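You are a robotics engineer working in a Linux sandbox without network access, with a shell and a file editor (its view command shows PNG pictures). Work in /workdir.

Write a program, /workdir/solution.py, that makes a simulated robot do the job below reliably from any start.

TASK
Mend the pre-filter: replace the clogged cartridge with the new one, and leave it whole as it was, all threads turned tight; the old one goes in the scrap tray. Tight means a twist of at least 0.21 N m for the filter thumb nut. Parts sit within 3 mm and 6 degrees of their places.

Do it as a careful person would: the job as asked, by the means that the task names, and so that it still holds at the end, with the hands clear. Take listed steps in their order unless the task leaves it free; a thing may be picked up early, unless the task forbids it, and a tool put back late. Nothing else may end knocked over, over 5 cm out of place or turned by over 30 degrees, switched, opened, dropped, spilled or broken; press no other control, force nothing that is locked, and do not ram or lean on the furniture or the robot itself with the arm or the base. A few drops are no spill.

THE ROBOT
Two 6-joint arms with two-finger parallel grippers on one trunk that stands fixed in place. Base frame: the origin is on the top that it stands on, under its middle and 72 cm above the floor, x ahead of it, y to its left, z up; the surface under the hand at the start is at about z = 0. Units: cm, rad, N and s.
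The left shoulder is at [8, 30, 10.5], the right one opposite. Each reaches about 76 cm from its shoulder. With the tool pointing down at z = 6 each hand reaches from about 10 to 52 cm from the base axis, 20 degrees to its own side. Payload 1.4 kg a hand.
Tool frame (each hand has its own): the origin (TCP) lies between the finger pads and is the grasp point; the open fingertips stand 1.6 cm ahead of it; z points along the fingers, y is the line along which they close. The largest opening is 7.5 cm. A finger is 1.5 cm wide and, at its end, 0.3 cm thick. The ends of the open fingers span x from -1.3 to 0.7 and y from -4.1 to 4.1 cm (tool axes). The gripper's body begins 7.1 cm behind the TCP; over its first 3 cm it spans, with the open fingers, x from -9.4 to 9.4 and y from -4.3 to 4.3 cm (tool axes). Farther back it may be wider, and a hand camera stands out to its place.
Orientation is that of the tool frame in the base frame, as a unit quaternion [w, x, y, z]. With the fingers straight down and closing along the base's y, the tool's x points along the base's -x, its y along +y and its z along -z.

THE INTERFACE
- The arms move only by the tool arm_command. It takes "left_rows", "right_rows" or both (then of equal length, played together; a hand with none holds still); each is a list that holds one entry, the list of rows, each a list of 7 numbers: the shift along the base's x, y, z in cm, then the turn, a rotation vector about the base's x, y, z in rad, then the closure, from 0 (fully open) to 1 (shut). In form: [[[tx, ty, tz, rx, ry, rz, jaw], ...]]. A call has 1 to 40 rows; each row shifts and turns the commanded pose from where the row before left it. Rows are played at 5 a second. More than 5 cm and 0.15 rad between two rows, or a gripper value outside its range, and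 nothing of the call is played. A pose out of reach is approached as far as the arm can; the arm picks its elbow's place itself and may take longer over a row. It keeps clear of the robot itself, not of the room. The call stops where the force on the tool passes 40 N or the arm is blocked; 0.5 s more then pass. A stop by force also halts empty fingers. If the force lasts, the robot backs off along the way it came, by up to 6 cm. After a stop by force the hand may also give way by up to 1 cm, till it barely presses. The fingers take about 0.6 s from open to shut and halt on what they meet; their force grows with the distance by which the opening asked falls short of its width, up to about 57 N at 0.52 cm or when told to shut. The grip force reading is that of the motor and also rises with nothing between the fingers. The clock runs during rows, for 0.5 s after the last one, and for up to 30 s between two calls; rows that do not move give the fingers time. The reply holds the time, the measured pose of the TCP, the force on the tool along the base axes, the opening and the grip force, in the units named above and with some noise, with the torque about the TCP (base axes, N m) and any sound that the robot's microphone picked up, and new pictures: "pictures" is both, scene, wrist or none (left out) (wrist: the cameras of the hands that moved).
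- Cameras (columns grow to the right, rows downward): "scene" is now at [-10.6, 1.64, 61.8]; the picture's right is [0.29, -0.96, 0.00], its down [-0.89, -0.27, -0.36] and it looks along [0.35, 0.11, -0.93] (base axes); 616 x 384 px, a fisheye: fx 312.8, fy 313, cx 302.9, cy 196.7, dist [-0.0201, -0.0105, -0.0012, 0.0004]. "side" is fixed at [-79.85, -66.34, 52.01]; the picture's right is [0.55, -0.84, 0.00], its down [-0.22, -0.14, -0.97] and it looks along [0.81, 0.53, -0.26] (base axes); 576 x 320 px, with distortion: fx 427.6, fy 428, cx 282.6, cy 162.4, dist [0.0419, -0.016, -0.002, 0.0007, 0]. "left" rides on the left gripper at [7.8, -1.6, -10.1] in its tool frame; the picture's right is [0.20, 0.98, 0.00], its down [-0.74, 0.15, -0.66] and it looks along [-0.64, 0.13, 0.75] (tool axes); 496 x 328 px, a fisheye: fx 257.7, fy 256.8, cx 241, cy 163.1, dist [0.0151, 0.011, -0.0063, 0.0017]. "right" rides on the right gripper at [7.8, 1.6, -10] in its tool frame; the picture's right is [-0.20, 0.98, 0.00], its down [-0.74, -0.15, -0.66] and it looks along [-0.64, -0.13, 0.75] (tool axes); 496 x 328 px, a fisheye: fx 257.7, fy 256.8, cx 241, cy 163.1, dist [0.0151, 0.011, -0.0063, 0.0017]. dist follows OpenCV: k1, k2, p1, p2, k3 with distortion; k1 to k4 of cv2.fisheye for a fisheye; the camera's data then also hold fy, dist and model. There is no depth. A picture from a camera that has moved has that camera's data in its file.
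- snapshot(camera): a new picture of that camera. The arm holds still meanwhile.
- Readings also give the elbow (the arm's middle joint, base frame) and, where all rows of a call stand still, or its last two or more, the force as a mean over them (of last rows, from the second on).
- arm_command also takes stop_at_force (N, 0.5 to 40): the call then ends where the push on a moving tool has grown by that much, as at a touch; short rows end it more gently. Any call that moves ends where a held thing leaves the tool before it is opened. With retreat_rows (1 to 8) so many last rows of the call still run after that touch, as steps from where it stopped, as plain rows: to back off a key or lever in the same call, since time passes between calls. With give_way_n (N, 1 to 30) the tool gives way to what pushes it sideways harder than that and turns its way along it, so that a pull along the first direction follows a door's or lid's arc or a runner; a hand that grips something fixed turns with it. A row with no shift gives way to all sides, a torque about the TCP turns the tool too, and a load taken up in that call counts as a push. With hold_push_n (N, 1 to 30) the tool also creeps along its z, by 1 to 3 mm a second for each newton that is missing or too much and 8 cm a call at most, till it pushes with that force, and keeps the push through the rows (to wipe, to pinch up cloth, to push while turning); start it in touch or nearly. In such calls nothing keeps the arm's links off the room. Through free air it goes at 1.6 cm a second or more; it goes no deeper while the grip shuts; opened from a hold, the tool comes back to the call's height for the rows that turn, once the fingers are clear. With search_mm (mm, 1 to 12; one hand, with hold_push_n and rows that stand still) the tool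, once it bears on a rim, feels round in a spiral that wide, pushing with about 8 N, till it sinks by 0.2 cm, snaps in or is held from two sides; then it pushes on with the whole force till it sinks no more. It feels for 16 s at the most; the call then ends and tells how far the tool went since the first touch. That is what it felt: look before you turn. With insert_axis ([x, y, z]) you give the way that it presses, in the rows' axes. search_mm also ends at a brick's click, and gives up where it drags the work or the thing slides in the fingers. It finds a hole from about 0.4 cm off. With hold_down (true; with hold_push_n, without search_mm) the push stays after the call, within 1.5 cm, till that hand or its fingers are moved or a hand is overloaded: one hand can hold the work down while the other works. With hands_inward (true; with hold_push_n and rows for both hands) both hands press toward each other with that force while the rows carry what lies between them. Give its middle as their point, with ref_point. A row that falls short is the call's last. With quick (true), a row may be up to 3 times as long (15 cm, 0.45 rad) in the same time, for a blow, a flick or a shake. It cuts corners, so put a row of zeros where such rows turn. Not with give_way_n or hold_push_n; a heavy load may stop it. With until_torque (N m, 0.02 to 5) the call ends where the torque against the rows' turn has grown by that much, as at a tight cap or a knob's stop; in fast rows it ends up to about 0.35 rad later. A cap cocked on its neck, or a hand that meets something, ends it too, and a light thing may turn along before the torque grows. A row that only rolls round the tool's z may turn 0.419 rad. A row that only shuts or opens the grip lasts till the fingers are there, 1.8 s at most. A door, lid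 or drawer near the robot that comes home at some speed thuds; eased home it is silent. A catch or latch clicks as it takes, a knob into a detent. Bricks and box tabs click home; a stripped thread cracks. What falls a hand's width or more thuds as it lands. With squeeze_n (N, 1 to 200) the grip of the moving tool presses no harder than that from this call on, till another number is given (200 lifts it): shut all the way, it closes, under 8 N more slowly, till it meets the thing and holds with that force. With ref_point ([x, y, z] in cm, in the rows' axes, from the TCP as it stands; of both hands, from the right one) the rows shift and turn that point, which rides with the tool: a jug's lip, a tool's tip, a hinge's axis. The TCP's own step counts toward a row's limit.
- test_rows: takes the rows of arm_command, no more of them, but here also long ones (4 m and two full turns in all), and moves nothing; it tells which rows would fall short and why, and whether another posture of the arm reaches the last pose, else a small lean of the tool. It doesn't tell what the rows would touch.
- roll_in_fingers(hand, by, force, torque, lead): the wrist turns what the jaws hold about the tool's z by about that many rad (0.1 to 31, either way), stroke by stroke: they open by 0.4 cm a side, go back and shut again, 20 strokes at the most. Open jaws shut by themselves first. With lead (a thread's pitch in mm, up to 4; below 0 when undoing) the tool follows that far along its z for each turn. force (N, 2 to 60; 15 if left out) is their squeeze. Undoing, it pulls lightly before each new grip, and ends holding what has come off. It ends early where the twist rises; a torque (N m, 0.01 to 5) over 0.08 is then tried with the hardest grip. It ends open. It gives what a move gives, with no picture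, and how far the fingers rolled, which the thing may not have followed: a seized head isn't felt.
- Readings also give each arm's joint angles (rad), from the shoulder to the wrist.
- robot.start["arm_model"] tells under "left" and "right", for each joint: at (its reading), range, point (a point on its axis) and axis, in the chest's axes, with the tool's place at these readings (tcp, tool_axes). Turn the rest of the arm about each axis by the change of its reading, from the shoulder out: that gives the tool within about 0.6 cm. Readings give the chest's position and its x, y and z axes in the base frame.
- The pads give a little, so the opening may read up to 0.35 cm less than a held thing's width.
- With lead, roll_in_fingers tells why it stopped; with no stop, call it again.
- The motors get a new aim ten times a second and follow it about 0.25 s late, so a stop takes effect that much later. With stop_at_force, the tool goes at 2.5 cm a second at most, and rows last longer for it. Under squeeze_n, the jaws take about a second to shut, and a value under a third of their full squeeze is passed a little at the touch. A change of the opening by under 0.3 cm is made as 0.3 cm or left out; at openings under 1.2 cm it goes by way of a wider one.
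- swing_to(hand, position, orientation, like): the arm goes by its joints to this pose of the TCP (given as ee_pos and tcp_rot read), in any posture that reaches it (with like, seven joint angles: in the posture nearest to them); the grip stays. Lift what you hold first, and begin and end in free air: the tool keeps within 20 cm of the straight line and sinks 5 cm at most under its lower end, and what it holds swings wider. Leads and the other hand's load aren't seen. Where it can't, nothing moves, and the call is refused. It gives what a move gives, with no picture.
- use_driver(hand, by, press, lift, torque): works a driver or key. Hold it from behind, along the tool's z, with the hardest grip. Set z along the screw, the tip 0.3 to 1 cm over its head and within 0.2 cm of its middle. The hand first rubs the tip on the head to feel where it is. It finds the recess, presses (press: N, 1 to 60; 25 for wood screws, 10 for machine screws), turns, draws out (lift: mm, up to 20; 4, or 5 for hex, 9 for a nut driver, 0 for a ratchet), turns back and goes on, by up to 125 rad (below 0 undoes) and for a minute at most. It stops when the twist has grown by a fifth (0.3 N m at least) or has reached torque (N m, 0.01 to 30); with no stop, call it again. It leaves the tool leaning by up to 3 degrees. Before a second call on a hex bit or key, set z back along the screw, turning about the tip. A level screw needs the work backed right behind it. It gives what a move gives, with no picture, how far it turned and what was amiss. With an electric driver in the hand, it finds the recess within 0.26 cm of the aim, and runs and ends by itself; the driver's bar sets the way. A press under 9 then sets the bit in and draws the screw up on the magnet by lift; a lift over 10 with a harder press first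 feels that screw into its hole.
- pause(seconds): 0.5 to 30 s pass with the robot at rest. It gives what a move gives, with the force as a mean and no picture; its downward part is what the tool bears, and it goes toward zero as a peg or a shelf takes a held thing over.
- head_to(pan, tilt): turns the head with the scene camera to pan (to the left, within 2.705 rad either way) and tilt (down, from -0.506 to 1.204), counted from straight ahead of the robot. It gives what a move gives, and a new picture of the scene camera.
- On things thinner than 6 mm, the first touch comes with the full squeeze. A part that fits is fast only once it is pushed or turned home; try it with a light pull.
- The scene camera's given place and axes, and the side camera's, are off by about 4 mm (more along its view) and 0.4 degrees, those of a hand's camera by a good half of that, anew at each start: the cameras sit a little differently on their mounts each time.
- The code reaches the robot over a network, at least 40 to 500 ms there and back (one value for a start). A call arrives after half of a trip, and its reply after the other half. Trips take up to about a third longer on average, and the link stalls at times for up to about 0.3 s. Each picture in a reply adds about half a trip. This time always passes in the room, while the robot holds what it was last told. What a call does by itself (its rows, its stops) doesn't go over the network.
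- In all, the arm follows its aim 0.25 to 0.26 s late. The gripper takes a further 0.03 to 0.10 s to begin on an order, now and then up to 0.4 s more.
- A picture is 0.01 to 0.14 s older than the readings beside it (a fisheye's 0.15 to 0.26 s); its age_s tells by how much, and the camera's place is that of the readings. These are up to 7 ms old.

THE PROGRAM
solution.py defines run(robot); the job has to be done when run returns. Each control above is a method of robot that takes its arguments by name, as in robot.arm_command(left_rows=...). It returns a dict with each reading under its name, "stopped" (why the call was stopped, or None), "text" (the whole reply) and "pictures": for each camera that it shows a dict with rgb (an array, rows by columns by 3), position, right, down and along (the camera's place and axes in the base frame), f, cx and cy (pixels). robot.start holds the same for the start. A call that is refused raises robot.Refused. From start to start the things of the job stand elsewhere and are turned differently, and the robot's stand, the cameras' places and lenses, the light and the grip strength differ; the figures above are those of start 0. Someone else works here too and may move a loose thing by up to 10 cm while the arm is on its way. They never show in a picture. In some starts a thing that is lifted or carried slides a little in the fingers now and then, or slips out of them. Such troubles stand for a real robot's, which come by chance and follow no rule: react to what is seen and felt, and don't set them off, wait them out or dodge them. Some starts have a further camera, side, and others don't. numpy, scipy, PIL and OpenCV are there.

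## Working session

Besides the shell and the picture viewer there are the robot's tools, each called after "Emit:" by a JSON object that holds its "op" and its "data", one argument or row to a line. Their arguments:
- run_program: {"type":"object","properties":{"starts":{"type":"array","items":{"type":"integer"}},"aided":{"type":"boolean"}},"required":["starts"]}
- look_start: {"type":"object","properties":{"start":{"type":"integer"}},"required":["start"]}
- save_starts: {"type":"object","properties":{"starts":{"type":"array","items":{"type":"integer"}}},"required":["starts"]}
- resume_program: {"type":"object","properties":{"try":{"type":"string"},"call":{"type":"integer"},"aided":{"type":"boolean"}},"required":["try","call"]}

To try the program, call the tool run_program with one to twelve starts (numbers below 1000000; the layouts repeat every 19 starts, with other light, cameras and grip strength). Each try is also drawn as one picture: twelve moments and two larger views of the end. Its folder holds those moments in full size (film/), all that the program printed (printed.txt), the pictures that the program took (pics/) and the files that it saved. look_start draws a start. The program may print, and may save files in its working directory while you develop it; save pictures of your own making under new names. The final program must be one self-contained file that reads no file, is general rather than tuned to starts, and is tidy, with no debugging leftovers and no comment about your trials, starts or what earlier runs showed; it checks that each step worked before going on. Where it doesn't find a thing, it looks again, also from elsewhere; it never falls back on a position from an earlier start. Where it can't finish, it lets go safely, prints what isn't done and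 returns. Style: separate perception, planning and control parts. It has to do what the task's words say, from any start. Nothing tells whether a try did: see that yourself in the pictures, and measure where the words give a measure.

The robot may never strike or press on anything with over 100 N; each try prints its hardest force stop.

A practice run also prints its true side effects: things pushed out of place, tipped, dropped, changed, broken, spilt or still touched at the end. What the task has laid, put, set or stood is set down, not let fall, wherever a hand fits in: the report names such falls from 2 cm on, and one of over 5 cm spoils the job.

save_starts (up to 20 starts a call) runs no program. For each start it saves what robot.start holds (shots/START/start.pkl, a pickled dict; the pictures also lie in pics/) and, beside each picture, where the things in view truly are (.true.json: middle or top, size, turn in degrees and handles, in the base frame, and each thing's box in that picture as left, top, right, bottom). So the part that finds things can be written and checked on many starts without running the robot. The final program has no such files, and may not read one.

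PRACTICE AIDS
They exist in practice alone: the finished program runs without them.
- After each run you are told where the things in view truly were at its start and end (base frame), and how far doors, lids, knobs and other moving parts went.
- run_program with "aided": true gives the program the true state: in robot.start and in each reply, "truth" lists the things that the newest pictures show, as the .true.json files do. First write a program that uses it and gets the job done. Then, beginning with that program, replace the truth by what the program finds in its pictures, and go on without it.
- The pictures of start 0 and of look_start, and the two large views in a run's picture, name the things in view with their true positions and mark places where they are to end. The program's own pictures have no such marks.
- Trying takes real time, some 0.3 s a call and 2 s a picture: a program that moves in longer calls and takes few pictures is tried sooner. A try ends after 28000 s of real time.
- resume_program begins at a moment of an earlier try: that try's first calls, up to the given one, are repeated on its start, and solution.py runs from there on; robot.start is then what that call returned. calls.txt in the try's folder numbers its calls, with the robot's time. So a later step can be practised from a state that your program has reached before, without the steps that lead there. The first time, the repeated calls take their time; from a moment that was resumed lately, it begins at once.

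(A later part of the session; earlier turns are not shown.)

```bash
cd /workdir; cat src/40_model.py src/50_plan.py src/60_arm.py
```

```text
# =============================================================================
# Perception: where the arm truly is
# =============================================================================

JOINTS = [0, 1, 3, 4, 5, 6]    # the third of the seven readings is no joint
BACKLASH = np.array([2.8, 0.6, 0.6, 1.7, 2.0, 3.5]) * 1e-3


class Sighting(NamedTuple):
    """An upright landmark as the hand camera saw it."""
    angles: np.ndarray
    pose: Pose                 # in the camera's frame
    weight: np.ndarray         # of its place and its lean
    height: float              # its true height


class ArmModel:
    """Kinematics as read, and as corrected by the hand camera.

    The corrections are a shift and a turn of the arm's foot, an offset for each
    later joint, and the camera's place on the hand.
    """

    SPREAD = np.array([1.0] * 3 + [0.025] * 3 + [0.04] * 5)
    MOUNT_SPREAD = np.array([0.25] * 3 + [0.004] * 3)
    VIEW_NOISE = np.array([0.04] * 3 + [0.002] * 2)

    def __init__(self, start, side):
        model, chest = start["arm_model"][side], np.array(start["chest position"])
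        self.side = side
        self.rest = np.array(model["at"])[JOINTS]
        self.limits = np.array(model["range"])[JOINTS]
        self.pivots = np.array(model["point"])[JOINTS] + chest
        self.hinges = unit(np.array(model["axis"])[JOINTS])
        self.tool = Pose(np.array(model["tcp"]) + chest,
                         Rotation.from_matrix(np.array(model["tool_axes"]).T).as_matrix())
        self.foot = self.pivots[0] * FLAT
        self.drawn_mount = tool_reading(start, side).inverse().then(
            camera_reading(start["pictures"][side]))
        self.mount, self.mount_support = self.drawn_mount, 0.0
        self.errors = np.zeros(11)

    def chain(self, angles):
        """The tool's pose, and each joint's place and axis, as they read."""
        link, places, axes = Pose(np.zeros(3)), [], []
        for pivot, hinge, angle in zip(self.pivots, self.hinges, angles - self.rest):
            places.append(link.outer(pivot))
            axes.append(link.axes @ hinge)
            turn = rot(hinge * angle)
            link = link.then(Pose(pivot - turn @ pivot, turn))
        return link.then(self.tool), np.array(places), np.array(axes)

    def as_read(self, angles):
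        return self.chain(angles)[0]

    def _corrections(self):
        turn = rot(self.errors[3:6])
        return (Pose(self.foot - turn @ self.foot + self.errors[:3], turn),
                np.r_[0, self.errors[6:]])

    def pose(self, angles):
        """The tool's true pose."""
        footing, offsets = self._corrections()
        return footing.then(self.as_read(angles + offsets))

    def solve(self, pose, near):
        """Joint angles for a true pose, and their margin to the joints' stops."""
        footing, offsets = self._corrections()
        goal, angles = footing.inverse().then(pose), near + offsets
        for _ in range(60):
            tool, places, axes = self.chain(angles)
            miss = np.r_[goal.at - tool.at, 20 * rotvec(goal.axes @ tool.axes.T)]
            if norm(miss) < 1e-3:
                break
            slope = np.vstack([np.cross(axes, tool.at - places).T, 20 * axes.T])
            step = np.linalg.solve(slope.T @ slope + 0.5 * np.eye(6), slope.T @ miss)
            angles = angles + step * min(1, 0.4 / np.abs(step).max())
        angles = angles - offsets
        margin = np.minimum(angles - self.limits[:, 0], self.limits[:, 1] - angles).min()
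        return angles, min(margin, 1 - 20 * norm(miss))

    def angles_of(self, reply):
        """Joint readings, refined by the finer reading of the tool's pose."""
        angles = np.array(reply[self.side + "_joint angles"])[JOINTS]
        tool, places, axes = self.chain(angles)
        read = tool_reading(reply, self.side)
        slope = np.vstack([np.cross(axes, tool.at - places).T / 0.006,
                           axes.T / 0.0009, np.eye(6) / 0.0006])
        miss = np.r_[(read.at - tool.at) / 0.006,
                     rotvec(read.axes @ tool.axes.T) / 0.0009, np.zeros(6)]
        return angles + np.linalg.lstsq(slope, miss, rcond=None)[0]

    def limbs(self, angles):
        """Balls, as (point, radius), that cover the arm and its hand."""
        tool, places, _ = self.chain(angles)
        balls = [(a + share * (b - a), 5.0) for a, b in zip(places, places[1:])
                 for share in np.linspace(0, 1, 2 + int(norm(b - a) / 3))]
        hand = [((5, 0, -10), 7.0), ((-4, 0, -9), 7.5), ((0, 0, -3), 6.5)]
        return balls + [(tool.outer(point), radius) for point, radius in hand]

    def bearing(self, point):
        return np.arctan2(*(point - self.foot)[1::-1])

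    def range(self, point):
        return norm((point - self.foot)[..., :2], axis=-1)

    def fit_mount(self, data, opening, wood):
        """Take the camera's place on the hand from the fingertips in its picture."""
        drawn = self.drawn_mount
        picture = Picture(data, Pose(np.zeros(3), drawn.axes), wood)
        fit = picture.fit((Fingers(opening, drawn.at),), Pose(np.zeros(3)),
                          self.MOUNT_SPREAD, reach=12)
        if fit.support > self.mount_support:
            self.mount = Pose(drawn.at).then(fit.pose.inverse()).then(picture.pose)
            self.mount_support = fit.support

    def sighting(self, angles, picture, fit, height):
        turn = np.kron(np.eye(2), fit.pose.axes)[:5, :5]
        scatter = np.linalg.inv(fit.information + 1e-2 * np.eye(6))[:5, :5]
        scatter = turn @ scatter @ turn.T + np.diag(self.VIEW_NOISE ** 2)
        return Sighting(angles, picture.pose.inverse().then(fit.pose),
                        np.linalg.inv(scatter), height)

    def calibrate(self, sightings, landmark, spread):
        """Fit the corrections to sightings of one landmark; gives its place and the misfit."""
        prior = np.diag(1 / np.r_[self.SPREAD, spread, spread] ** 2)
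        shift = np.zeros(2)
        for _ in range(6):
            footing, offsets = self._corrections()
            normal, pull, misses = prior.copy(), -prior @ np.r_[self.errors, shift], []
            for seen in sightings:
                tool, places, axes = self.chain(seen.angles + offsets)
                pose = footing.then(tool).then(self.mount).then(seen.pose)
                miss = np.r_[np.r_[landmark[:2] + shift, seen.height] - pose.at,
                             np.cross(pose.axes[:, 2], UP)[:2]]
                axes = np.vstack([np.eye(3), axes[1:] @ footing.axes.T])
                places = footing.outer(np.vstack([[self.foot] * 3, places[1:]]))
                slope = np.zeros((5, 13))
                slope[:3, :3] = np.eye(3)
                slope[:3, 3:11] = np.cross(axes, pose.at - places).T
                slope[3:, 3:11] = axes.T[:2]
                slope[:2, 11:] = -np.eye(2)
                weight = seen.weight / np.sqrt(1 + miss @ seen.weight @ miss / 25)
                normal += slope.T @ weight @ slope
                pull += slope.T @ weight @ miss
                misses.append(norm(miss[:3]))
            step = np.linalg.solve(normal, pull)
            self.errors, shift = self.errors + step[:11], shift + step[11:]
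        return landmark + np.r_[shift, 0], np.mean(misses)


# =============================================================================
# Planning
# =============================================================================

SAFE_HEIGHT = 15.0             # nothing that the arm passes over is taller
NEAREST_VIEW = 16.0            # nearer to its foot the arm cannot hold the hand high
PARKED = 1.2                   # bearing of an idle arm, away from the other one
JOINT_MARGIN = 0.05
TURNS = (0.0, 0.45, -0.45, 0.8, -0.8, 1.2, -1.2, 1.6, -1.6)
PITCHES = (0.0, 0.1, 0.2, 0.25, 0.35, 0.45, 0.55, 0.65, 0.75)

# Views of the filter that set the joints' errors apart: height, turn, pitch, aside.
CALIBRATION_VIEWS = (
    (20.0, 0.0, 0.25, (-1, 0)), (19.0, 0.7, 0.2, (-1, -3)), (18.5, -0.7, 0.2, (-1, 3)),
    (17.5, 0.0, 0.45, (0, 0)), (17.0, 0.0, 0.1, (-3, -4.5)), (17.0, 0.8, 0.0, (-3, -2)),
    (17.0, 1.6, 0.0, (-2.5, 0)), (17.0, 0.0, 0.1, (-3, 4.5)), (17.0, -0.8, 0.0, (-3, 2)),
    (17.0, -1.6, 0.0, (-2.5, 0)), (16.8, 0.0, 0.0, (-4, 0)))


def choose_arm(arms, base, trays):
    """The arm that has the filter nearest, if the trays are within its reach."""
    def cost(arm):
        farthest = max(arm.model.range(tray) for tray in trays)
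        return arm.model.range(base) + 2 * max(0.0, farthest - 62)
    return min(arms, key=cost)


def eased(count):
    """Shares of a way, one for each row, that end gently."""
    return np.r_[np.arange(1, count), count - 0.35, count - 0.1, count] / count


def straight(start, goal, step=2.5, turn=0.12):
    length = norm(goal.at - start.at)
    count = int(max(1, np.ceil(length / step),
                    np.ceil(norm(rotvec(goal.axes @ start.axes.T)) / turn)))
    shares = eased(count) if length / count > 0.6 else np.arange(1, count + 1) / count
    return [start.toward(goal, share) for share in shares]


def arc(model, start, goal):
    """A way round the arm's foot, along which the hand keeps facing outward."""
    def polar(pose):
        bearing, yaw = model.bearing(pose.at), tool_yaw(pose.axes)
        place = np.array([bearing, model.range(pose.at), pose.at[2], wrap(yaw - bearing)])
        return place, Pose(np.zeros(3), rot(-yaw * UP) @ pose.axes)

    (first, first_lean), (last, last_lean) = polar(start), polar(goal)
    swing, stretch, rise, roll = np.abs(last - first)
    length = np.hypot(swing * max(first[1], last[1]), np.hypot(stretch, rise))
    angle = max(swing, roll, abs(last[0] + last[3] - first[0] - first[3]))
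    angle += norm(rotvec(last_lean.axes @ first_lean.axes.T))
    way = []
    for share in eased(int(max(1, np.ceil(length / 3.2), np.ceil(angle / 0.12)))):
        bearing, reach, height, turn = first + share * (last - first)
        way.append(Pose(model.foot + reach * heading(bearing) + height * UP,
                        rot((bearing + turn) * UP) @ first_lean.toward(last_lean, share).axes))
    return way


def within_reach(model, pose, near, most=0.6):
    """The pose, leaning outward as far as the joints need; and its angles."""
    hinge = np.cross(heading(model.bearing(pose.at)), UP)
    for lean in np.arange(0, most + 0.01, 0.04):
        leaning = Pose(pose.at, rot(lean * hinge) @ pose.axes)
        angles, margin = model.solve(leaning, near)
        if margin > JOINT_MARGIN:
            break
    return leaning, angles


def seed_angles(model, point):
    """Joint angles from which the inverse kinematics finds the usual posture."""
    return np.r_[model.rest[0] - model.bearing(point), model.rest[1:]]


def reachable(model, poses):
    return all(model.solve(pose, seed_angles(model, pose.at))[1] > JOINT_MARGIN
               for pose in poses)


def raised_to(model, pose, height):
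    raised = pose.moved(max(0.0, height - pose.at[2]) * UP)
    return within_reach(model, raised, seed_angles(model, pose.at))[0]


def route(model, start, goal, height):
    """Up, round at that height or more, and down."""
    first, last = raised_to(model, start, height), raised_to(model, goal, height)
    way = straight(start, first) if first.at[2] > start.at[2] + 0.3 else []
    near = seed_angles(model, start.at)
    for pose in arc(model, way[-1] if way else start, last):
        pose, near = within_reach(model, pose, near)
        way.append(pose)
    return way + straight(last, goal)


def roll(point, first, last, rise=0.0):
    """A quick turn of the upright tool about a point, from one yaw to another."""
    shares = np.cumsum(np.r_[0.4, np.ones(int(abs(last - first) / 0.38)), 0.5, 0.1])
    return [Pose(point + share * rise * UP, tool_axes(first + share * (last - first)))
            for share in shares / shares[-1]]


def vantage(model, point, height, turn, pitch, aside):
    """A tool pose at that height, aimed at a point that lies `aside` of its axis, or None."""
    bearing = model.bearing(point)
    for lean in np.arange(pitch, 0.9, 0.05):
        axes = rot(lean * np.cross(heading(bearing), UP)) @ tool_axes(bearing + turn)
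        aim = point - axes[:, :2] @ aside
        at = aim + axes[:, 2] * (height - aim[2]) / axes[2, 2]
        pose = Pose(at + max(0.0, NEAREST_VIEW - model.range(at)) * heading(bearing), axes)
        if reachable(model, [pose]):
            x, y, z = pose.inner(point * FLAT + min(point[2], BLOCK.top) * UP) - model.mount.at
            return pose if -x > 0.2 * z and abs(y) < 0.7 * z else None
    return None


def lookouts(model, point):
    """Points to aim at in search of a thing that has left its place."""
    axes = rot(model.bearing(point) * UP)
    return [point * FLAT + axes @ offset
            for offset in ((0, 0, 0), (-6, 0, 0), (0, 8, 0), (0, -8, 0), (7, 0, 0))]


def parking(model, bearing):
    return Pose(model.foot + 22 * heading(bearing) + 20 * UP, tool_axes(bearing, 0.35))


def choose_spot(model, table, part, base, taken):
    """Bare table for a part, handy for the arm and clear of the other things."""
    bearings, reaches = np.meshgrid(np.arange(-2.0, 2.0, 0.04), np.arange(20.0, 38.0))
    bearings, reaches = bearings.ravel(), reaches.ravel()
    spots = model.foot + reaches[:, None] * heading(bearings)
    room = table.clearance(spots) - part.opening / 2 - 1.5
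    room = np.minimum(room, norm((spots - base) * FLAT, axis=1) - 14.5)
    for other, pose in taken.items():
        gap = 10.0 if max(part.height, other.height) > 3 else 8.0
        room = np.minimum(room, norm((spots - pose.at) * FLAT, axis=1) - gap)
    beyond = table.clearance(spots + 7 * heading(bearings))
    cost = (0.4 * np.abs(bearings - model.bearing(base)) + ((reaches - 26) / 8) ** 2
            + 0.25 * np.maximum(2 - room, 0) + 10 * np.maximum(-room, 0)
            + 0.3 * np.maximum(4 - beyond, 0))
    if room[cost.argmin()] < -1.5:
        raise Trouble(f"there is no room on the table for the {part.name}")
    return spots[cost.argmin()]


def next_probe(misses, yaw):
    """Where a hole most likely is, off the aim, after it was missed at these offsets."""
    if not misses:
        return np.zeros(3)
    places = grid(0.6, 0.03)
    local = places @ rot(yaw * UP) / (0.17, 0.11, 1)
    odds = np.exp(-0.5 * (local ** 2).sum(1))
    for miss in misses:
        odds *= 1 - 0.95 * np.exp(-(norm(places - miss * FLAT, axis=1) / 0.13) ** 4)
    caught = norm(places[:, None] - places, axis=-1) < 0.13
    return places[(caught @ odds).argmax()]


# =============================================================================
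# Control: one arm
# =============================================================================

class Slipped(Trouble):
    """The held part has left the fingers."""


class Arm:
    """Moves a soft arm to true poses, leading each joint by its friction."""

    FRICTION = np.array([6, 10, 16, 11, 8, 7]) * 1e-3
    WRIST_LAG = np.array([0, 0, 0, 0.09, 0.09, 0.09])
    ROW_TIME = 0.2

    def __init__(self, robot, side):
        self.robot, self.side = robot, side
        self.model = ArmModel(robot.start, side)
        self.reply = robot.start
        self.read = self.model.angles_of(robot.start)
        self.command = self.model.as_read(self.read)
        self.friction = self.FRICTION.copy()
        self.play, self.lead, self.bias = np.zeros((3, 6))
        self.jaw = 0.0
        self.load = None       # width of what the fingers hold
        self.wood = None       # the table's colour in the hand camera
        self.data = None       # its latest picture
        self.stopped = None
        self.heard = ""

    @property
    def angles(self):
        return self.read - self.play

    @property
    def pose(self):
        return self.model.pose(self.angles)

    @property
    def width(self):
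        return self.reply[self.side + "_grip_width"]

    @property
    def twist(self):
        return self.reply[self.side + "_ft_torque"][2]

    @property
    def push(self):
        return self.reply[self.side + "_contact_force"][2]

    def _take(self, reply, way=()):
        """Keep the readings, and track where each joint lies in its backlash."""
        read = self.model.angles_of(reply)
        play = np.clip(self.play + read - self.read, -BACKLASH, BACKLASH)
        if len(way) > 2:
            planned = self.play
            for step in np.diff(way, axis=0):
                planned = np.clip(planned + step, -BACKLASH, BACKLASH)
            play = np.where(np.ptp(way, axis=0) > 0.03, planned, play)
        self.reply, self.read, self.play = reply, read, play
        self.heard += "".join(line for line in reply["text"].splitlines()
                              if line.startswith("heard"))

    def _rows(self, aims, longest=(4.8, 0.145)):
        """Rows that lead from the last command through (pose as read, jaw) aims."""
        rows, last = [], self.command
        for pose, jaw in aims:
            shift, turn = pose.at - last.at, rotvec(pose.axes @ last.axes.T)
            count = int(max(1, np.ceil(norm(shift) / longest[0]),
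                            np.ceil(norm(turn) / longest[1])))
            rows += [np.r_[shift / count, turn / count, jaw].tolist()] * count
            last = pose
        return rows

    def _send(self, aims, way=(), **options):
        rows = self._rows(aims, (14, 0.44)) if options.get("quick") else self._rows(aims)
        for first in range(0, len(rows), 40):
            reply = self.robot.arm_command(
                **{self.side + "_rows": [rows[first:first + 40]]}, **options)
            short = "as far as the arm can" in reply["text"]
            if reply["stopped"] or short:
                break
        self.command, self.jaw = aims[-1]
        self.stopped = reply["stopped"]
        self._take(reply, () if self.stopped or short else way)
        if self.stopped or short:
            self.resync()
        if self.load and self.width < self.load - 0.6:
            self.load = None
            raise Slipped("the part slipped out of the fingers")
        if short:
            raise Trouble("the arm cannot get there")
        if self.stopped and "until_torque" not in options:
            raise Trouble(f"the arm was stopped: {self.stopped}")

    def resync(self):
        """Make the command what the arm reads, so that it is known again."""
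        self.command, self.lead = self.model.as_read(self.read), np.zeros(6)
        x, y, z, w = Rotation.from_matrix(self.command.axes).as_quat().tolist()
        try:
            self._take(self.robot.swing_to(hand=self.side, position=self.command.at.tolist(),
                                           orientation=[w, x, y, z]))
        except self.robot.Refused:
            pass

    def _joint_way(self, poses, start):
        way = [start]
        for pose in poses:
            way.append(self.model.solve(pose, way[-1])[0])
        return np.array(way)

    def _aims(self, way, jaw):
        """Aims that make the joints follow a way, ahead by friction and lag."""
        aims = []
        speeds = np.vstack([way[2:] - way[:-2], np.zeros(6)]) / (2 * self.ROW_TIME)
        for step, angles, speed in zip(np.diff(way, axis=0), way[1:], speeds):
            self.lead = np.clip(self.lead + step / 0.0015, -1, 1)
            ahead = self.bias + self.lead * (self.friction + BACKLASH) + speed * self.WRIST_LAG
            aims.append((self.model.as_read(angles + ahead), jaw))
        return aims

    def follow(self, poses, opening=None, free=True):
        """Go through true poses, one a row; in free air the joints' errors are learnt."""
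        way = self._joint_way(poses, self.angles)
        self._send(self._aims(way, self.jaw if opening is None else self._jaw(opening)), way)
        if free:
            error = (np.abs(way[-1] - way[0]) > 0.01) * np.clip(way[-1] - self.angles, -0.01, 0.01)
            self.bias = self.bias + 0.25 * error
            self.friction = np.clip(self.friction + 0.1 * error * self.lead,
                                    0.3 * self.FRICTION, 2.5 * self.FRICTION)

    def move(self, goal, step=2.5, **options):
        self.follow(straight(self.pose, goal, step), **options)

    def route(self, goal, height):
        return route(self.model, self.pose, goal, height)

    def feel(self, start, rise, stride):
        """Go up or down from a pose in short legs; whether something held the tool back."""
        lag = 0.0
        for share in np.linspace(0, 1, 1 + int(np.ceil(abs(rise) / stride))):
            goal = start.moved(share * rise * UP)
            if share:
                self.move(goal, step=max(0.2, stride / 4), free=False)
            before, lag = lag, (goal.at[2] - self.pose.at[2]) * np.sign(rise)
            if share and lag > 0.3 and lag - max(before, 0) > 0.2:
                return True
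        return False

    def allows(self, poses):
        """Whether the arm can follow these poses and keep clear of the robot."""
        way = self._joint_way(poses, self.angles)[1:]
        way = way[np.unique(np.linspace(0, len(way) - 1, 38).round().astype(int))]
        rows = self._rows([(self.model.as_read(angles), 0.0) for angles in way], (99, 9))
        try:
            reply = self.robot.test_rows(**{self.side + "_rows": [rows]})
        except self.robot.Refused:
            return False
        return "would fall short" not in reply["text"]

    def settle(self, goal, tolerance=0.06, tries=5, upright=0.3):
        """Creep up to a nearby pose, joint by joint; height counts by `upright`."""
        share, last = np.full(6, 0.8), np.zeros(6)
        for _ in range(tries):
            if norm((goal.at - self.pose.at) * (1, 1, upright)) < tolerance:
                break
            error = self.model.solve(goal, self.angles)[0] - self.angles
            moving = np.abs(error) > 0.0012
            self.lead = np.sign(error) * moving
            share, last = np.where(moving & (self.lead == last), share + 0.15, 0.8), self.lead
            ahead = np.where(moving, error + self.lead * (share * self.friction + BACKLASH),
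                             self.play)
            self._send([(self.model.as_read(self.angles + self.bias + ahead), self.jaw)])

    def relax(self):
        """Stop pressing on whatever the tool touches."""
        self.lead = np.zeros(6)
        self._send([(self.model.as_read(self.read + self.bias), self.jaw)])

    @staticmethod
    def _jaw(opening):
        return float(np.clip(1 - opening / 7.5, 0, 1))

    def open(self, opening):
        self.load = None
        self._send([(self.command, self._jaw(opening))] * 2)

    def shut(self, force):
        self._send([(self.command, 1.0)] * 2, squeeze_n=force)

    def stroke(self, back, forth, opening, force=None, **options):
        """Open and follow the poses `back`, then shut and follow the poses `forth`, quickly."""
        way, jaw = self._joint_way(back, self.angles), self._jaw(opening)
        self._send([(self.command, jaw)] + self._aims(way, jaw), way, quick=True)
        if forth:
            self._send([(self.command, 1.0)], squeeze_n=force)
            way = self._joint_way(forth, self.angles)
            self._send(self._aims(way, 1.0), way, quick=True, **options)

    def shoot(self):
        self._send([(self.command, self.jaw)], pictures="wrist")
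        self.data = self.reply["pictures"][self.side]
        return self.data

    def picture(self, data, between_fingers=False):
        """A hand picture, less what the fingers hide (of things between them, or beyond)."""
        tool = self.pose
        picture = Picture(data, tool.then(self.model.mount), self.wood)
        fingers = Fingers(self.width, np.zeros(3))
        corners = (FINGER_TIP[2:] + FINGER_ROOT if between_fingers
                   else FINGER_TIP + FINGER_ROOT + FINGER_BACK)
        for side in (-1, 1):
            picture.hide(tool.outer(fingers.corners(corners, side)), 1 if between_fingers else 2)
        picture.hide(tool.outer(HAND_BODY))
        return picture
```

```bash
cd /workdir; cat src/70_job.py
```

```text
# =============================================================================
# The job
# =============================================================================

class Stop(NamedTuple):
    """Where a part is taken or left: the place of its underside, and the lift that frees it."""
    at: np.ndarray
    lift: float


class Job:
    HEAD_TILT = 1.2
    CARRY_FORCE = 30
    TIGHT = 0.30               # N m beyond the wrist's friction; 0.21 is asked for

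    def __init__(self, robot):
        self.robot = robot
        self.arms = [Arm(robot, side) for side in ("left", "right")]
        self.arm = self.model = None
        self.table = TableMap()
        self.base = self.scrap_tray = None
        self.stack = [OLD, SEAL, BARREL, COVER, NUT, CAP]
        self.loose = {}        # poses of the parts that stand on the table
        self.held = None
        self.grasp = None      # pose of the held part in the tool's frame

    def steps(self):
        yield "find the filter and the trays", self.survey
        yield "calibrate the arm", self.calibrate
        yield "take off the cap", partial(self.stow, CAP)
        yield "undo the thumb nut", self.unscrew
        for part in (LOOSE_NUT, COVER, BARREL, SEAL):
            yield f"take off the {part.name}", partial(self.stow, part)
        yield "put the clogged cartridge in the scrap tray", self.discard
        for part in (NEW, SEAL, BARREL, COVER, LOOSE_NUT):
            yield f"put on the {part.name}", partial(self.mount, part)
        yield "tighten the thumb nut", self.screw_down
        yield "put on the cap", partial(self.mount, CAP)
        yield "check the filter", self.check

    # ---- looking ------------------------------------------------------------

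    @property
    def safe_height(self):
        return SAFE_HEIGHT + max(FINGER_REACH, self.held.grip if self.held else 0)

    @property
    def held_pose(self):
        return self.arm.pose.then(self.grasp)

    @property
    def blockers(self):
        return [((replace(self.held.drum, solid=True),), self.held_pose)] if self.held else []

    def map_table(self, reply):
        limbs = [ball for arm in self.arms for ball in arm.model.limbs(arm.angles)]
        self.table.add(reply["pictures"]["scene"], limbs)

    def survey(self):
        """Find the things with the head camera; the arms move until they hide none."""
        self.map_table(self.robot.start)
        found = self.table.find_things(self.stack)
        for arm in self.arms:
            arm.resync()
        for outward, pan in ((0.0, 0.0), (PARKED, 0.0), (-0.8, 0.4), (PARKED, -0.4)):
            for arm in self.arms:
                self.park(arm, outward)
            self.map_table(self.robot.head_to(pan=pan, tilt=self.HEAD_TILT))
            found = [best_of(fits) for fits in zip(found, self.table.find_things(self.stack))]
            if all(found) and outward == PARKED:
                break
        else:
            raise Trouble("the filter and its two trays are not all in sight")
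        self.base, blue_tray, self.scrap_tray = (
            upright(fit.pose.at * FLAT, fit.pose.yaw) for fit in found)
        self.loose[NEW] = Pose(blue_tray.at + BLUE_FLOOR * UP)
        self.arm = choose_arm(self.arms, self.base.at, (blue_tray.at, self.scrap_tray.at))
        self.model = self.arm.model

    def look(self, point, height, pitch=0.0, aside=(-1.0, 0.0), turns=TURNS):
        """A picture of a point, or None if the arm cannot get a view of it."""
        for turn in turns:
            pose = vantage(self.model, point, height, turn, pitch, aside)
            way = pose and self.arm.route(pose, self.safe_height)
            if way and self.arm.allows(way):
                self.arm.follow(way)
                return self.arm.picture(self.shoot())
        return None

    def shoot(self):
        data = self.arm.shoot()
        if self.arm.wood is None:
            self.arm.wood = 1.0
            self.arm.wood = self.arm.picture(data).colour(self.table.wood_near(self.base.at, 25))
        return data

    def search(self, name, guess, view, see):
        """Measure a thing from its own view; if it has been moved, look round for it."""
        for _ in range(4):
            picture = view(guess.at)
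            pose = picture and see(picture, guess=guess, radius=NEAR)
            if pose:
                return pose
            pose = picture and see(picture, guess=guess, radius=FAR)
            for point in lookouts(self.model, guess.at):
                if pose:
                    break
                picture = self.look(point, self.safe_height + 3)
                pose = picture and see(picture, guess=guess, radius=FAR)
            if not pose:
                break
            guess = pose
        raise Trouble(f"the {name} was not found")

    def calibrate(self):
        for _ in range(3):
            if self.sight_filter():
                return
        raise Trouble("the views of the filter do not agree")

    def sight_filter(self):
        """Correct the arm's model from views of the filter; whether they agree."""
        def see(picture, guess, radius):
            fit = see_landmark(picture, self.stack, guess, radius + 2)
            return fit and upright(fit.pose.at * FLAT, fit.pose.yaw)

        def view(point):
            return self.look(point + COVER_MIDDLE * UP, 20.5, 0.2)

        landmark, sightings = self.base.at, []
        self.base = self.search("filter", self.base, view, see)
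        if norm(self.base.at - landmark) > 4:
            landmark = self.base.at
        for height, turn, pitch, aside in CALIBRATION_VIEWS:
            if not self.look(self.base.at + COVER_MIDDLE * UP, height, pitch, aside, [turn]):
                continue
            self.model.fit_mount(self.arm.data, self.arm.width, self.arm.wood)
            picture = self.arm.picture(self.arm.data)
            fit = see_landmark(picture, self.stack, self.base, NEAR)
            if fit:
                sightings.append(self.model.sighting(self.arm.angles, picture, fit, COVER_MIDDLE))
                place, misfit = self.model.calibrate(sightings, landmark, 0.5)
                self.base = upright(place, fit.pose.yaw)
        return len(sightings) >= 5 and misfit < 0.2

    def locate_filter(self):
        aside = (-2.0, self.held.drum.radius + 3.0 if self.held else 0.0)
        self.base = self.search(
            "filter", self.base,
            lambda point: self.look(point + COVER_MIDDLE * UP, self.safe_height, aside=aside),
            lambda picture, **where: see_filter(picture, self.stack, blockers=self.blockers, **where))

    def locate_part(self, part):
        height = max(10.5, part.height + 5)
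        self.loose[part] = self.search(
            part.name, self.loose[part],
            lambda point: self.look(point + part.height / 2 * UP, height, aside=(0.0, 0.0)),
            partial(see_part, part=part, unsure=0.6 if part is NEW else 0.15))

    def locate_scrap_tray(self):
        self.scrap_tray = self.search(
            "scrap tray", self.scrap_tray,
            lambda point: self.look(point, self.safe_height, aside=(0.0, 0.0)),
            lambda picture, **where: see_scrap_tray(picture, blockers=self.blockers, **where))

    def measure_grasp(self):
        data = self.arm.shoot()
        picture = self.arm.picture(data, between_fingers=self.held is not BARREL)
        pose = see_held(picture, self.held, self.held_pose)
        if pose:
            self.grasp = self.arm.pose.inverse().then(pose)

    # ---- carrying -----------------------------------------------------------

    def park(self, arm, outward=PARKED):
        bearing = outward if arm.side == "left" else -outward
        arm.follow(arm.route(parking(arm.model, bearing), SAFE_HEIGHT + FINGER_REACH))

    def on_rod(self, part):
        return Stop(self.base.at + part.seat * UP, ROD_TOP + 0.6 - part.seat)

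    def free_spot(self, part):
        self.map_table(self.robot.snapshot(camera="scene"))
        others = {other: pose for other, pose in self.loose.items() if other is not part}
        return Stop(choose_spot(self.model, self.table, part, self.base.at, others), 3.0)

    def in_scrap_tray(self, farther):
        outward = heading(self.model.bearing(self.scrap_tray.at))
        return Stop(self.scrap_tray.at * FLAT + farther * outward + SCRAP_FLOOR * UP, 3.0)

    def stance(self, part, stop, pitch):
        """A yaw at which the tool can work at a stop with that pitch, or None."""
        for turn in TURNS:
            yaw = self.model.bearing(stop.at) + turn
            low = Pose(stop.at + part.grip * UP, tool_axes(yaw, pitch))
            high = low.moved(stop.lift * UP)
            if (reachable(self.model, (low, high)) and self.arm.allows(
                    self.arm.route(high, self.safe_height) + straight(high, low.moved(-0.5 * UP)))):
                return yaw
        return None

    def grip_axes(self, part, source, target):
        """The most upright grip that serves at both stops."""
        for pitch in PITCHES[PITCHES.index(part.pitch):]:
            if self.stance(part, target, pitch) is not None:
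                yaw = self.stance(part, source, pitch)
                if yaw is not None:
                    return tool_axes(yaw, pitch)
        raise Trouble(f"the arm cannot carry the {part.name} to its place")

    def holding(self, point, yaw):
        """The tool's pose that has the held part upright at a point."""
        return upright(point, yaw).then(self.grasp.inverse())

    def holding_yaw(self, stop):
        yaw = self.stance(self.held, stop, np.arccos(-self.grasp.axes[2, 2]))
        if yaw is None:
            raise Trouble(f"the arm cannot bring the {self.held.name} to its place")
        return yaw

    def reach_down(self, goal, opening):
        """From a view of a thing to the pose that takes it."""
        arm, near = self.arm, goal.moved(UP)
        arm.follow(arm.route(near, arm.pose.at[2] - 0.2), opening)
        arm.move(goal, step=0.4)
        arm.settle(goal, 0.12, tries=3, upright=1.0)

    def pick(self, part, target):
        """Take a part from the rod or the table, with a grip that suits `target()`."""
        arm = self.arm
        for _ in range(3):
            if part in self.stack:
                self.locate_filter()
                source = self.on_rod(part)
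            else:
                self.locate_part(part)
                source = Stop(self.loose[part].at, 3.0)
            axes = self.grip_axes(part, source, target())
            self.reach_down(Pose(source.at + part.grip * UP, axes), part.opening)
            arm.shut(self.CARRY_FORCE)
            if abs(arm.width - part.width) < 0.45:
                break
            arm.open(part.opening)
        else:
            raise Trouble(f"the fingers missed the {part.name}")
        tool = arm.pose
        pose = upright(source.at, tool_yaw(tool.axes))
        middle = pose.inner(tool.at)[1] * pose.axes[:, 1]
        self.held, self.grasp = part, tool.inverse().then(pose.moved(middle))
        arm.load = arm.width
        if part in self.stack:
            self.stack.remove(part)
        self.loose.pop(part, None)
        lifted = Pose(source.at + (part.grip + source.lift) * UP, axes)
        start = tool.toward(lifted, min(1.0, 2.0 / source.lift))
        arm.follow(straight(tool, start, 0.4) + straight(start, lifted, 1.0), free=False)

    def release(self):
        part, pose = self.held, self.held_pose
        self.arm.relax()
        self.arm.open(part.opening)
        self.held = None
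        self.arm.move(raised_to(self.model, self.arm.pose, pose.at[2] + part.height + 3.5))
        return pose

    def set_down(self, stop):
        arm, part = self.arm, self.held
        hover = self.holding(stop.at + 1.4 * UP, self.holding_yaw(stop))
        arm.follow(arm.route(hover, self.safe_height))
        if not arm.feel(hover, -3.2, 0.4):
            raise Trouble(f"nothing bears the {part.name}")
        self.loose[part] = Pose(self.release().at)

    def stow(self, part):
        self.pick(part, partial(self.free_spot, part))
        self.set_down(self.free_spot(part))

    def discard(self):
        self.pick(OLD, partial(self.in_scrap_tray, 1.0))
        self.locate_scrap_tray()
        self.set_down(self.in_scrap_tray(-1.5))
        self.locate_part(OLD)
        if np.abs(self.scrap_tray.inner(self.loose[OLD].at)[:2]).max() > SCRAP_TRAY.width / 2 - 1:
            raise Trouble("the clogged cartridge is not in the scrap tray")

    # ---- assembling ---------------------------------------------------------

    def mount(self, part):
        self.pick(part, partial(self.on_rod, part))
        self.locate_filter()
        seated = self.thread_on()
        if part is CAP:
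            self.press_home(seated)
        self.release()
        self.stack.append(part)

    def thread_on(self):
        """Lower the held part along the rod, feeling for its hole; gives the seated tool pose."""
        arm, part = self.arm, self.held
        yaw = self.holding_yaw(self.on_rod(part))
        hover, misses = part.gate + 0.45, []
        over = self.holding(self.base.at + (ROD_TOP + 0.6) * UP, yaw)
        arm.follow(arm.route(over, arm.pose.at[2] - 0.2))
        self.measure_grasp()
        for attempt in range(14):
            centred = self.holding(self.base.at + hover * UP, yaw)
            aim = centred.moved(next_probe([miss - centred.at for miss in misses], yaw))
            arm.move(aim, step=0.8)
            arm.settle(aim, 0.05)
            tried = arm.pose.at
            arm.feel(aim, part.seat - 0.3 - hover, 1.2)
            bottom = self.held_pose.at[2]
            if bottom - part.seat < min(0.4, (part.gate - part.seat) / 2) + 0.04 * attempt:
                return aim.moved((part.seat - hover) * UP)
            if bottom < hover - 1.0:
                hover, misses = bottom + 0.45, []
            misses.append(tried)
        raise Trouble(f"the {part.name} does not go onto the rod")

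    def press_home(self, seated):
        self.arm.heard = ""
        for depth in np.arange(0.6, 2.2, 0.3):
            snapped = "snap" in self.arm.heard
            self.arm.move(seated.moved(-depth * UP), step=0.15, free=False)
            if snapped:
                return
        if "snap" not in self.arm.heard:
            raise Trouble("the cap did not snap on")

    # ---- the thumb nut ------------------------------------------------------

    def nut_point(self, turned):
        """Where the TCP goes to turn the nut, once it is undone by that angle."""
        rise = np.clip(turned * THREAD_PITCH / (2 * np.pi), 0, LOOSE_NUT.seat - NUT.seat)
        return self.base.at + (NUT.seat + rise + 1.85) * UP

    def reach_nut(self, nut, turned):
        """Put the open fingers round the nut; gives their yaw and its limits."""
        self.locate_filter()
        point, bearing = self.nut_point(turned), self.model.bearing(self.base.at)
        yaw = self.stance(nut, Stop(point - nut.grip * UP, 0.5), 0.0)
        if yaw is None:
            raise Trouble("the arm cannot stand upright over the thumb nut")
        self.reach_down(Pose(point, tool_axes(yaw)), nut.opening)
        limits = []
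        for sign in (-1, 1):
            ends = bearing + sign * np.arange(1.75, sign * (yaw - bearing), -0.2)
            ways = ((end, roll(point, yaw, end + sign * 0.08)) for end in ends)
            limits.append(next((end for end, way in ways if reachable(self.model, way)
                                and self.arm.allows(way)), yaw))
        if limits[1] - limits[0] < 0.8:
            raise Trouble("there is no room to turn the thumb nut")
        return yaw, *limits

    def unscrew(self):
        arm, turned = self.arm, 0.0
        full = (LOOSE_NUT.seat - NUT.seat) / THREAD_PITCH * 2 * np.pi
        yaw, low, high = self.reach_nut(NUT, turned)
        while turned < 2 * full:
            point, end = self.nut_point(turned), self.nut_point(turned + high - low)
            arm.stroke(roll(point, yaw, low), roll(point, low, high, end[2] - point[2]),
                       NUT.opening, 15 if turned else 30)
            yaw, turned = high, turned + high - low
            if turned > 1.06 * full:
                gripping = Pose(end, tool_axes(yaw))
                fast = arm.feel(gripping, 0.6, 0.6)
                arm.move(gripping, step=0.3, free=False)
                if not fast:
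                    arm.open(NUT.opening)
                    self.stack[-1] = LOOSE_NUT
                    return
        raise Trouble("the thumb nut does not come free")

    def screw_down(self):
        arm = self.arm
        full = (LOOSE_NUT.seat - NUT.seat) / THREAD_PITCH * 2 * np.pi
        left = full
        yaw, low, high = self.reach_nut(LOOSE_NUT, left)
        while left > -full:
            point, end = self.nut_point(left), self.nut_point(left + low - high)
            arm.stroke(roll(point, yaw, high), roll(point - 0.1 * UP, high, low, end[2] - point[2]),
                       NUT.opening, 12, until_torque=0.2)
            yaw = (low + high) / 2 + wrap(tool_yaw(arm.pose.axes) - (low + high) / 2)
            left -= high - yaw
            if arm.stopped:
                tight, yaw = self.tighten(self.nut_point(left), yaw, (low + high) / 2 + 0.35)
                if tight:
                    arm.relax()
                    arm.open(NUT.opening)
                    self.stack[-1] = NUT
                    return
                left -= 0.7
        raise Trouble("the thumb nut does not get tight")

    def tighten(self, point, yaw, first):
        """Turn on in small steps till the twist is high enough; gives that and the yaw."""
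        arm = self.arm

        def twist_at(yaw):
            arm.follow([Pose(point, tool_axes(yaw))] * 2, free=False)
            return arm.twist

        arm.stroke(roll(point, yaw, first), [], NUT.opening)
        arm.settle(Pose(point, tool_axes(first)), 0.08, tries=3, upright=1.0)
        yaws = first - 0.025 * np.arange(1, 32)
        friction = np.mean([twist_at(yaw) for yaw in yaws[:5]][1:])
        arm.shut(40)
        twists = []
        for yaw in yaws[5:]:
            twists.append(twist_at(yaw) - friction)
            if len(twists) > 2 and np.mean(twists[-3:]) > self.TIGHT:
                return True, yaw
        return False, yaw

    # ---- the end ------------------------------------------------------------

    def check(self):
        self.locate_filter()
        picture = self.arm.picture(self.arm.data)
        for part in (COVER, NUT, CAP):
            if not see_part(picture, part, self.base.moved(part.seat * UP), 0.5):
                raise Trouble(f"the {part.name} is not seen in its place")

    def leave(self):
        """Set down what the hand still holds, and take the hand away."""
        if self.arm is None:
            return
        if self.held and self.arm.load:
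            self.set_down(self.free_spot(self.held))
        self.held = None
        self.arm.open(7.5)
        self.park(self.arm)


def run(robot):
    job = Job(robot)
    steps = list(job.steps())
    for index, (name, step) in enumerate(steps):
        try:
            step()
        except (Trouble, robot.Refused) as trouble:
            print(f"Could not {name}: {trouble}.")
            print("Not done:", "; ".join(name for name, _ in steps[index:]))
            break
    else:
        print("The filter is whole and tight, with the new cartridge in it.")
    try:
        job.leave()
    except (Trouble, robot.Refused) as trouble:
        print(f"The hand could not be taken away: {trouble}.")
```

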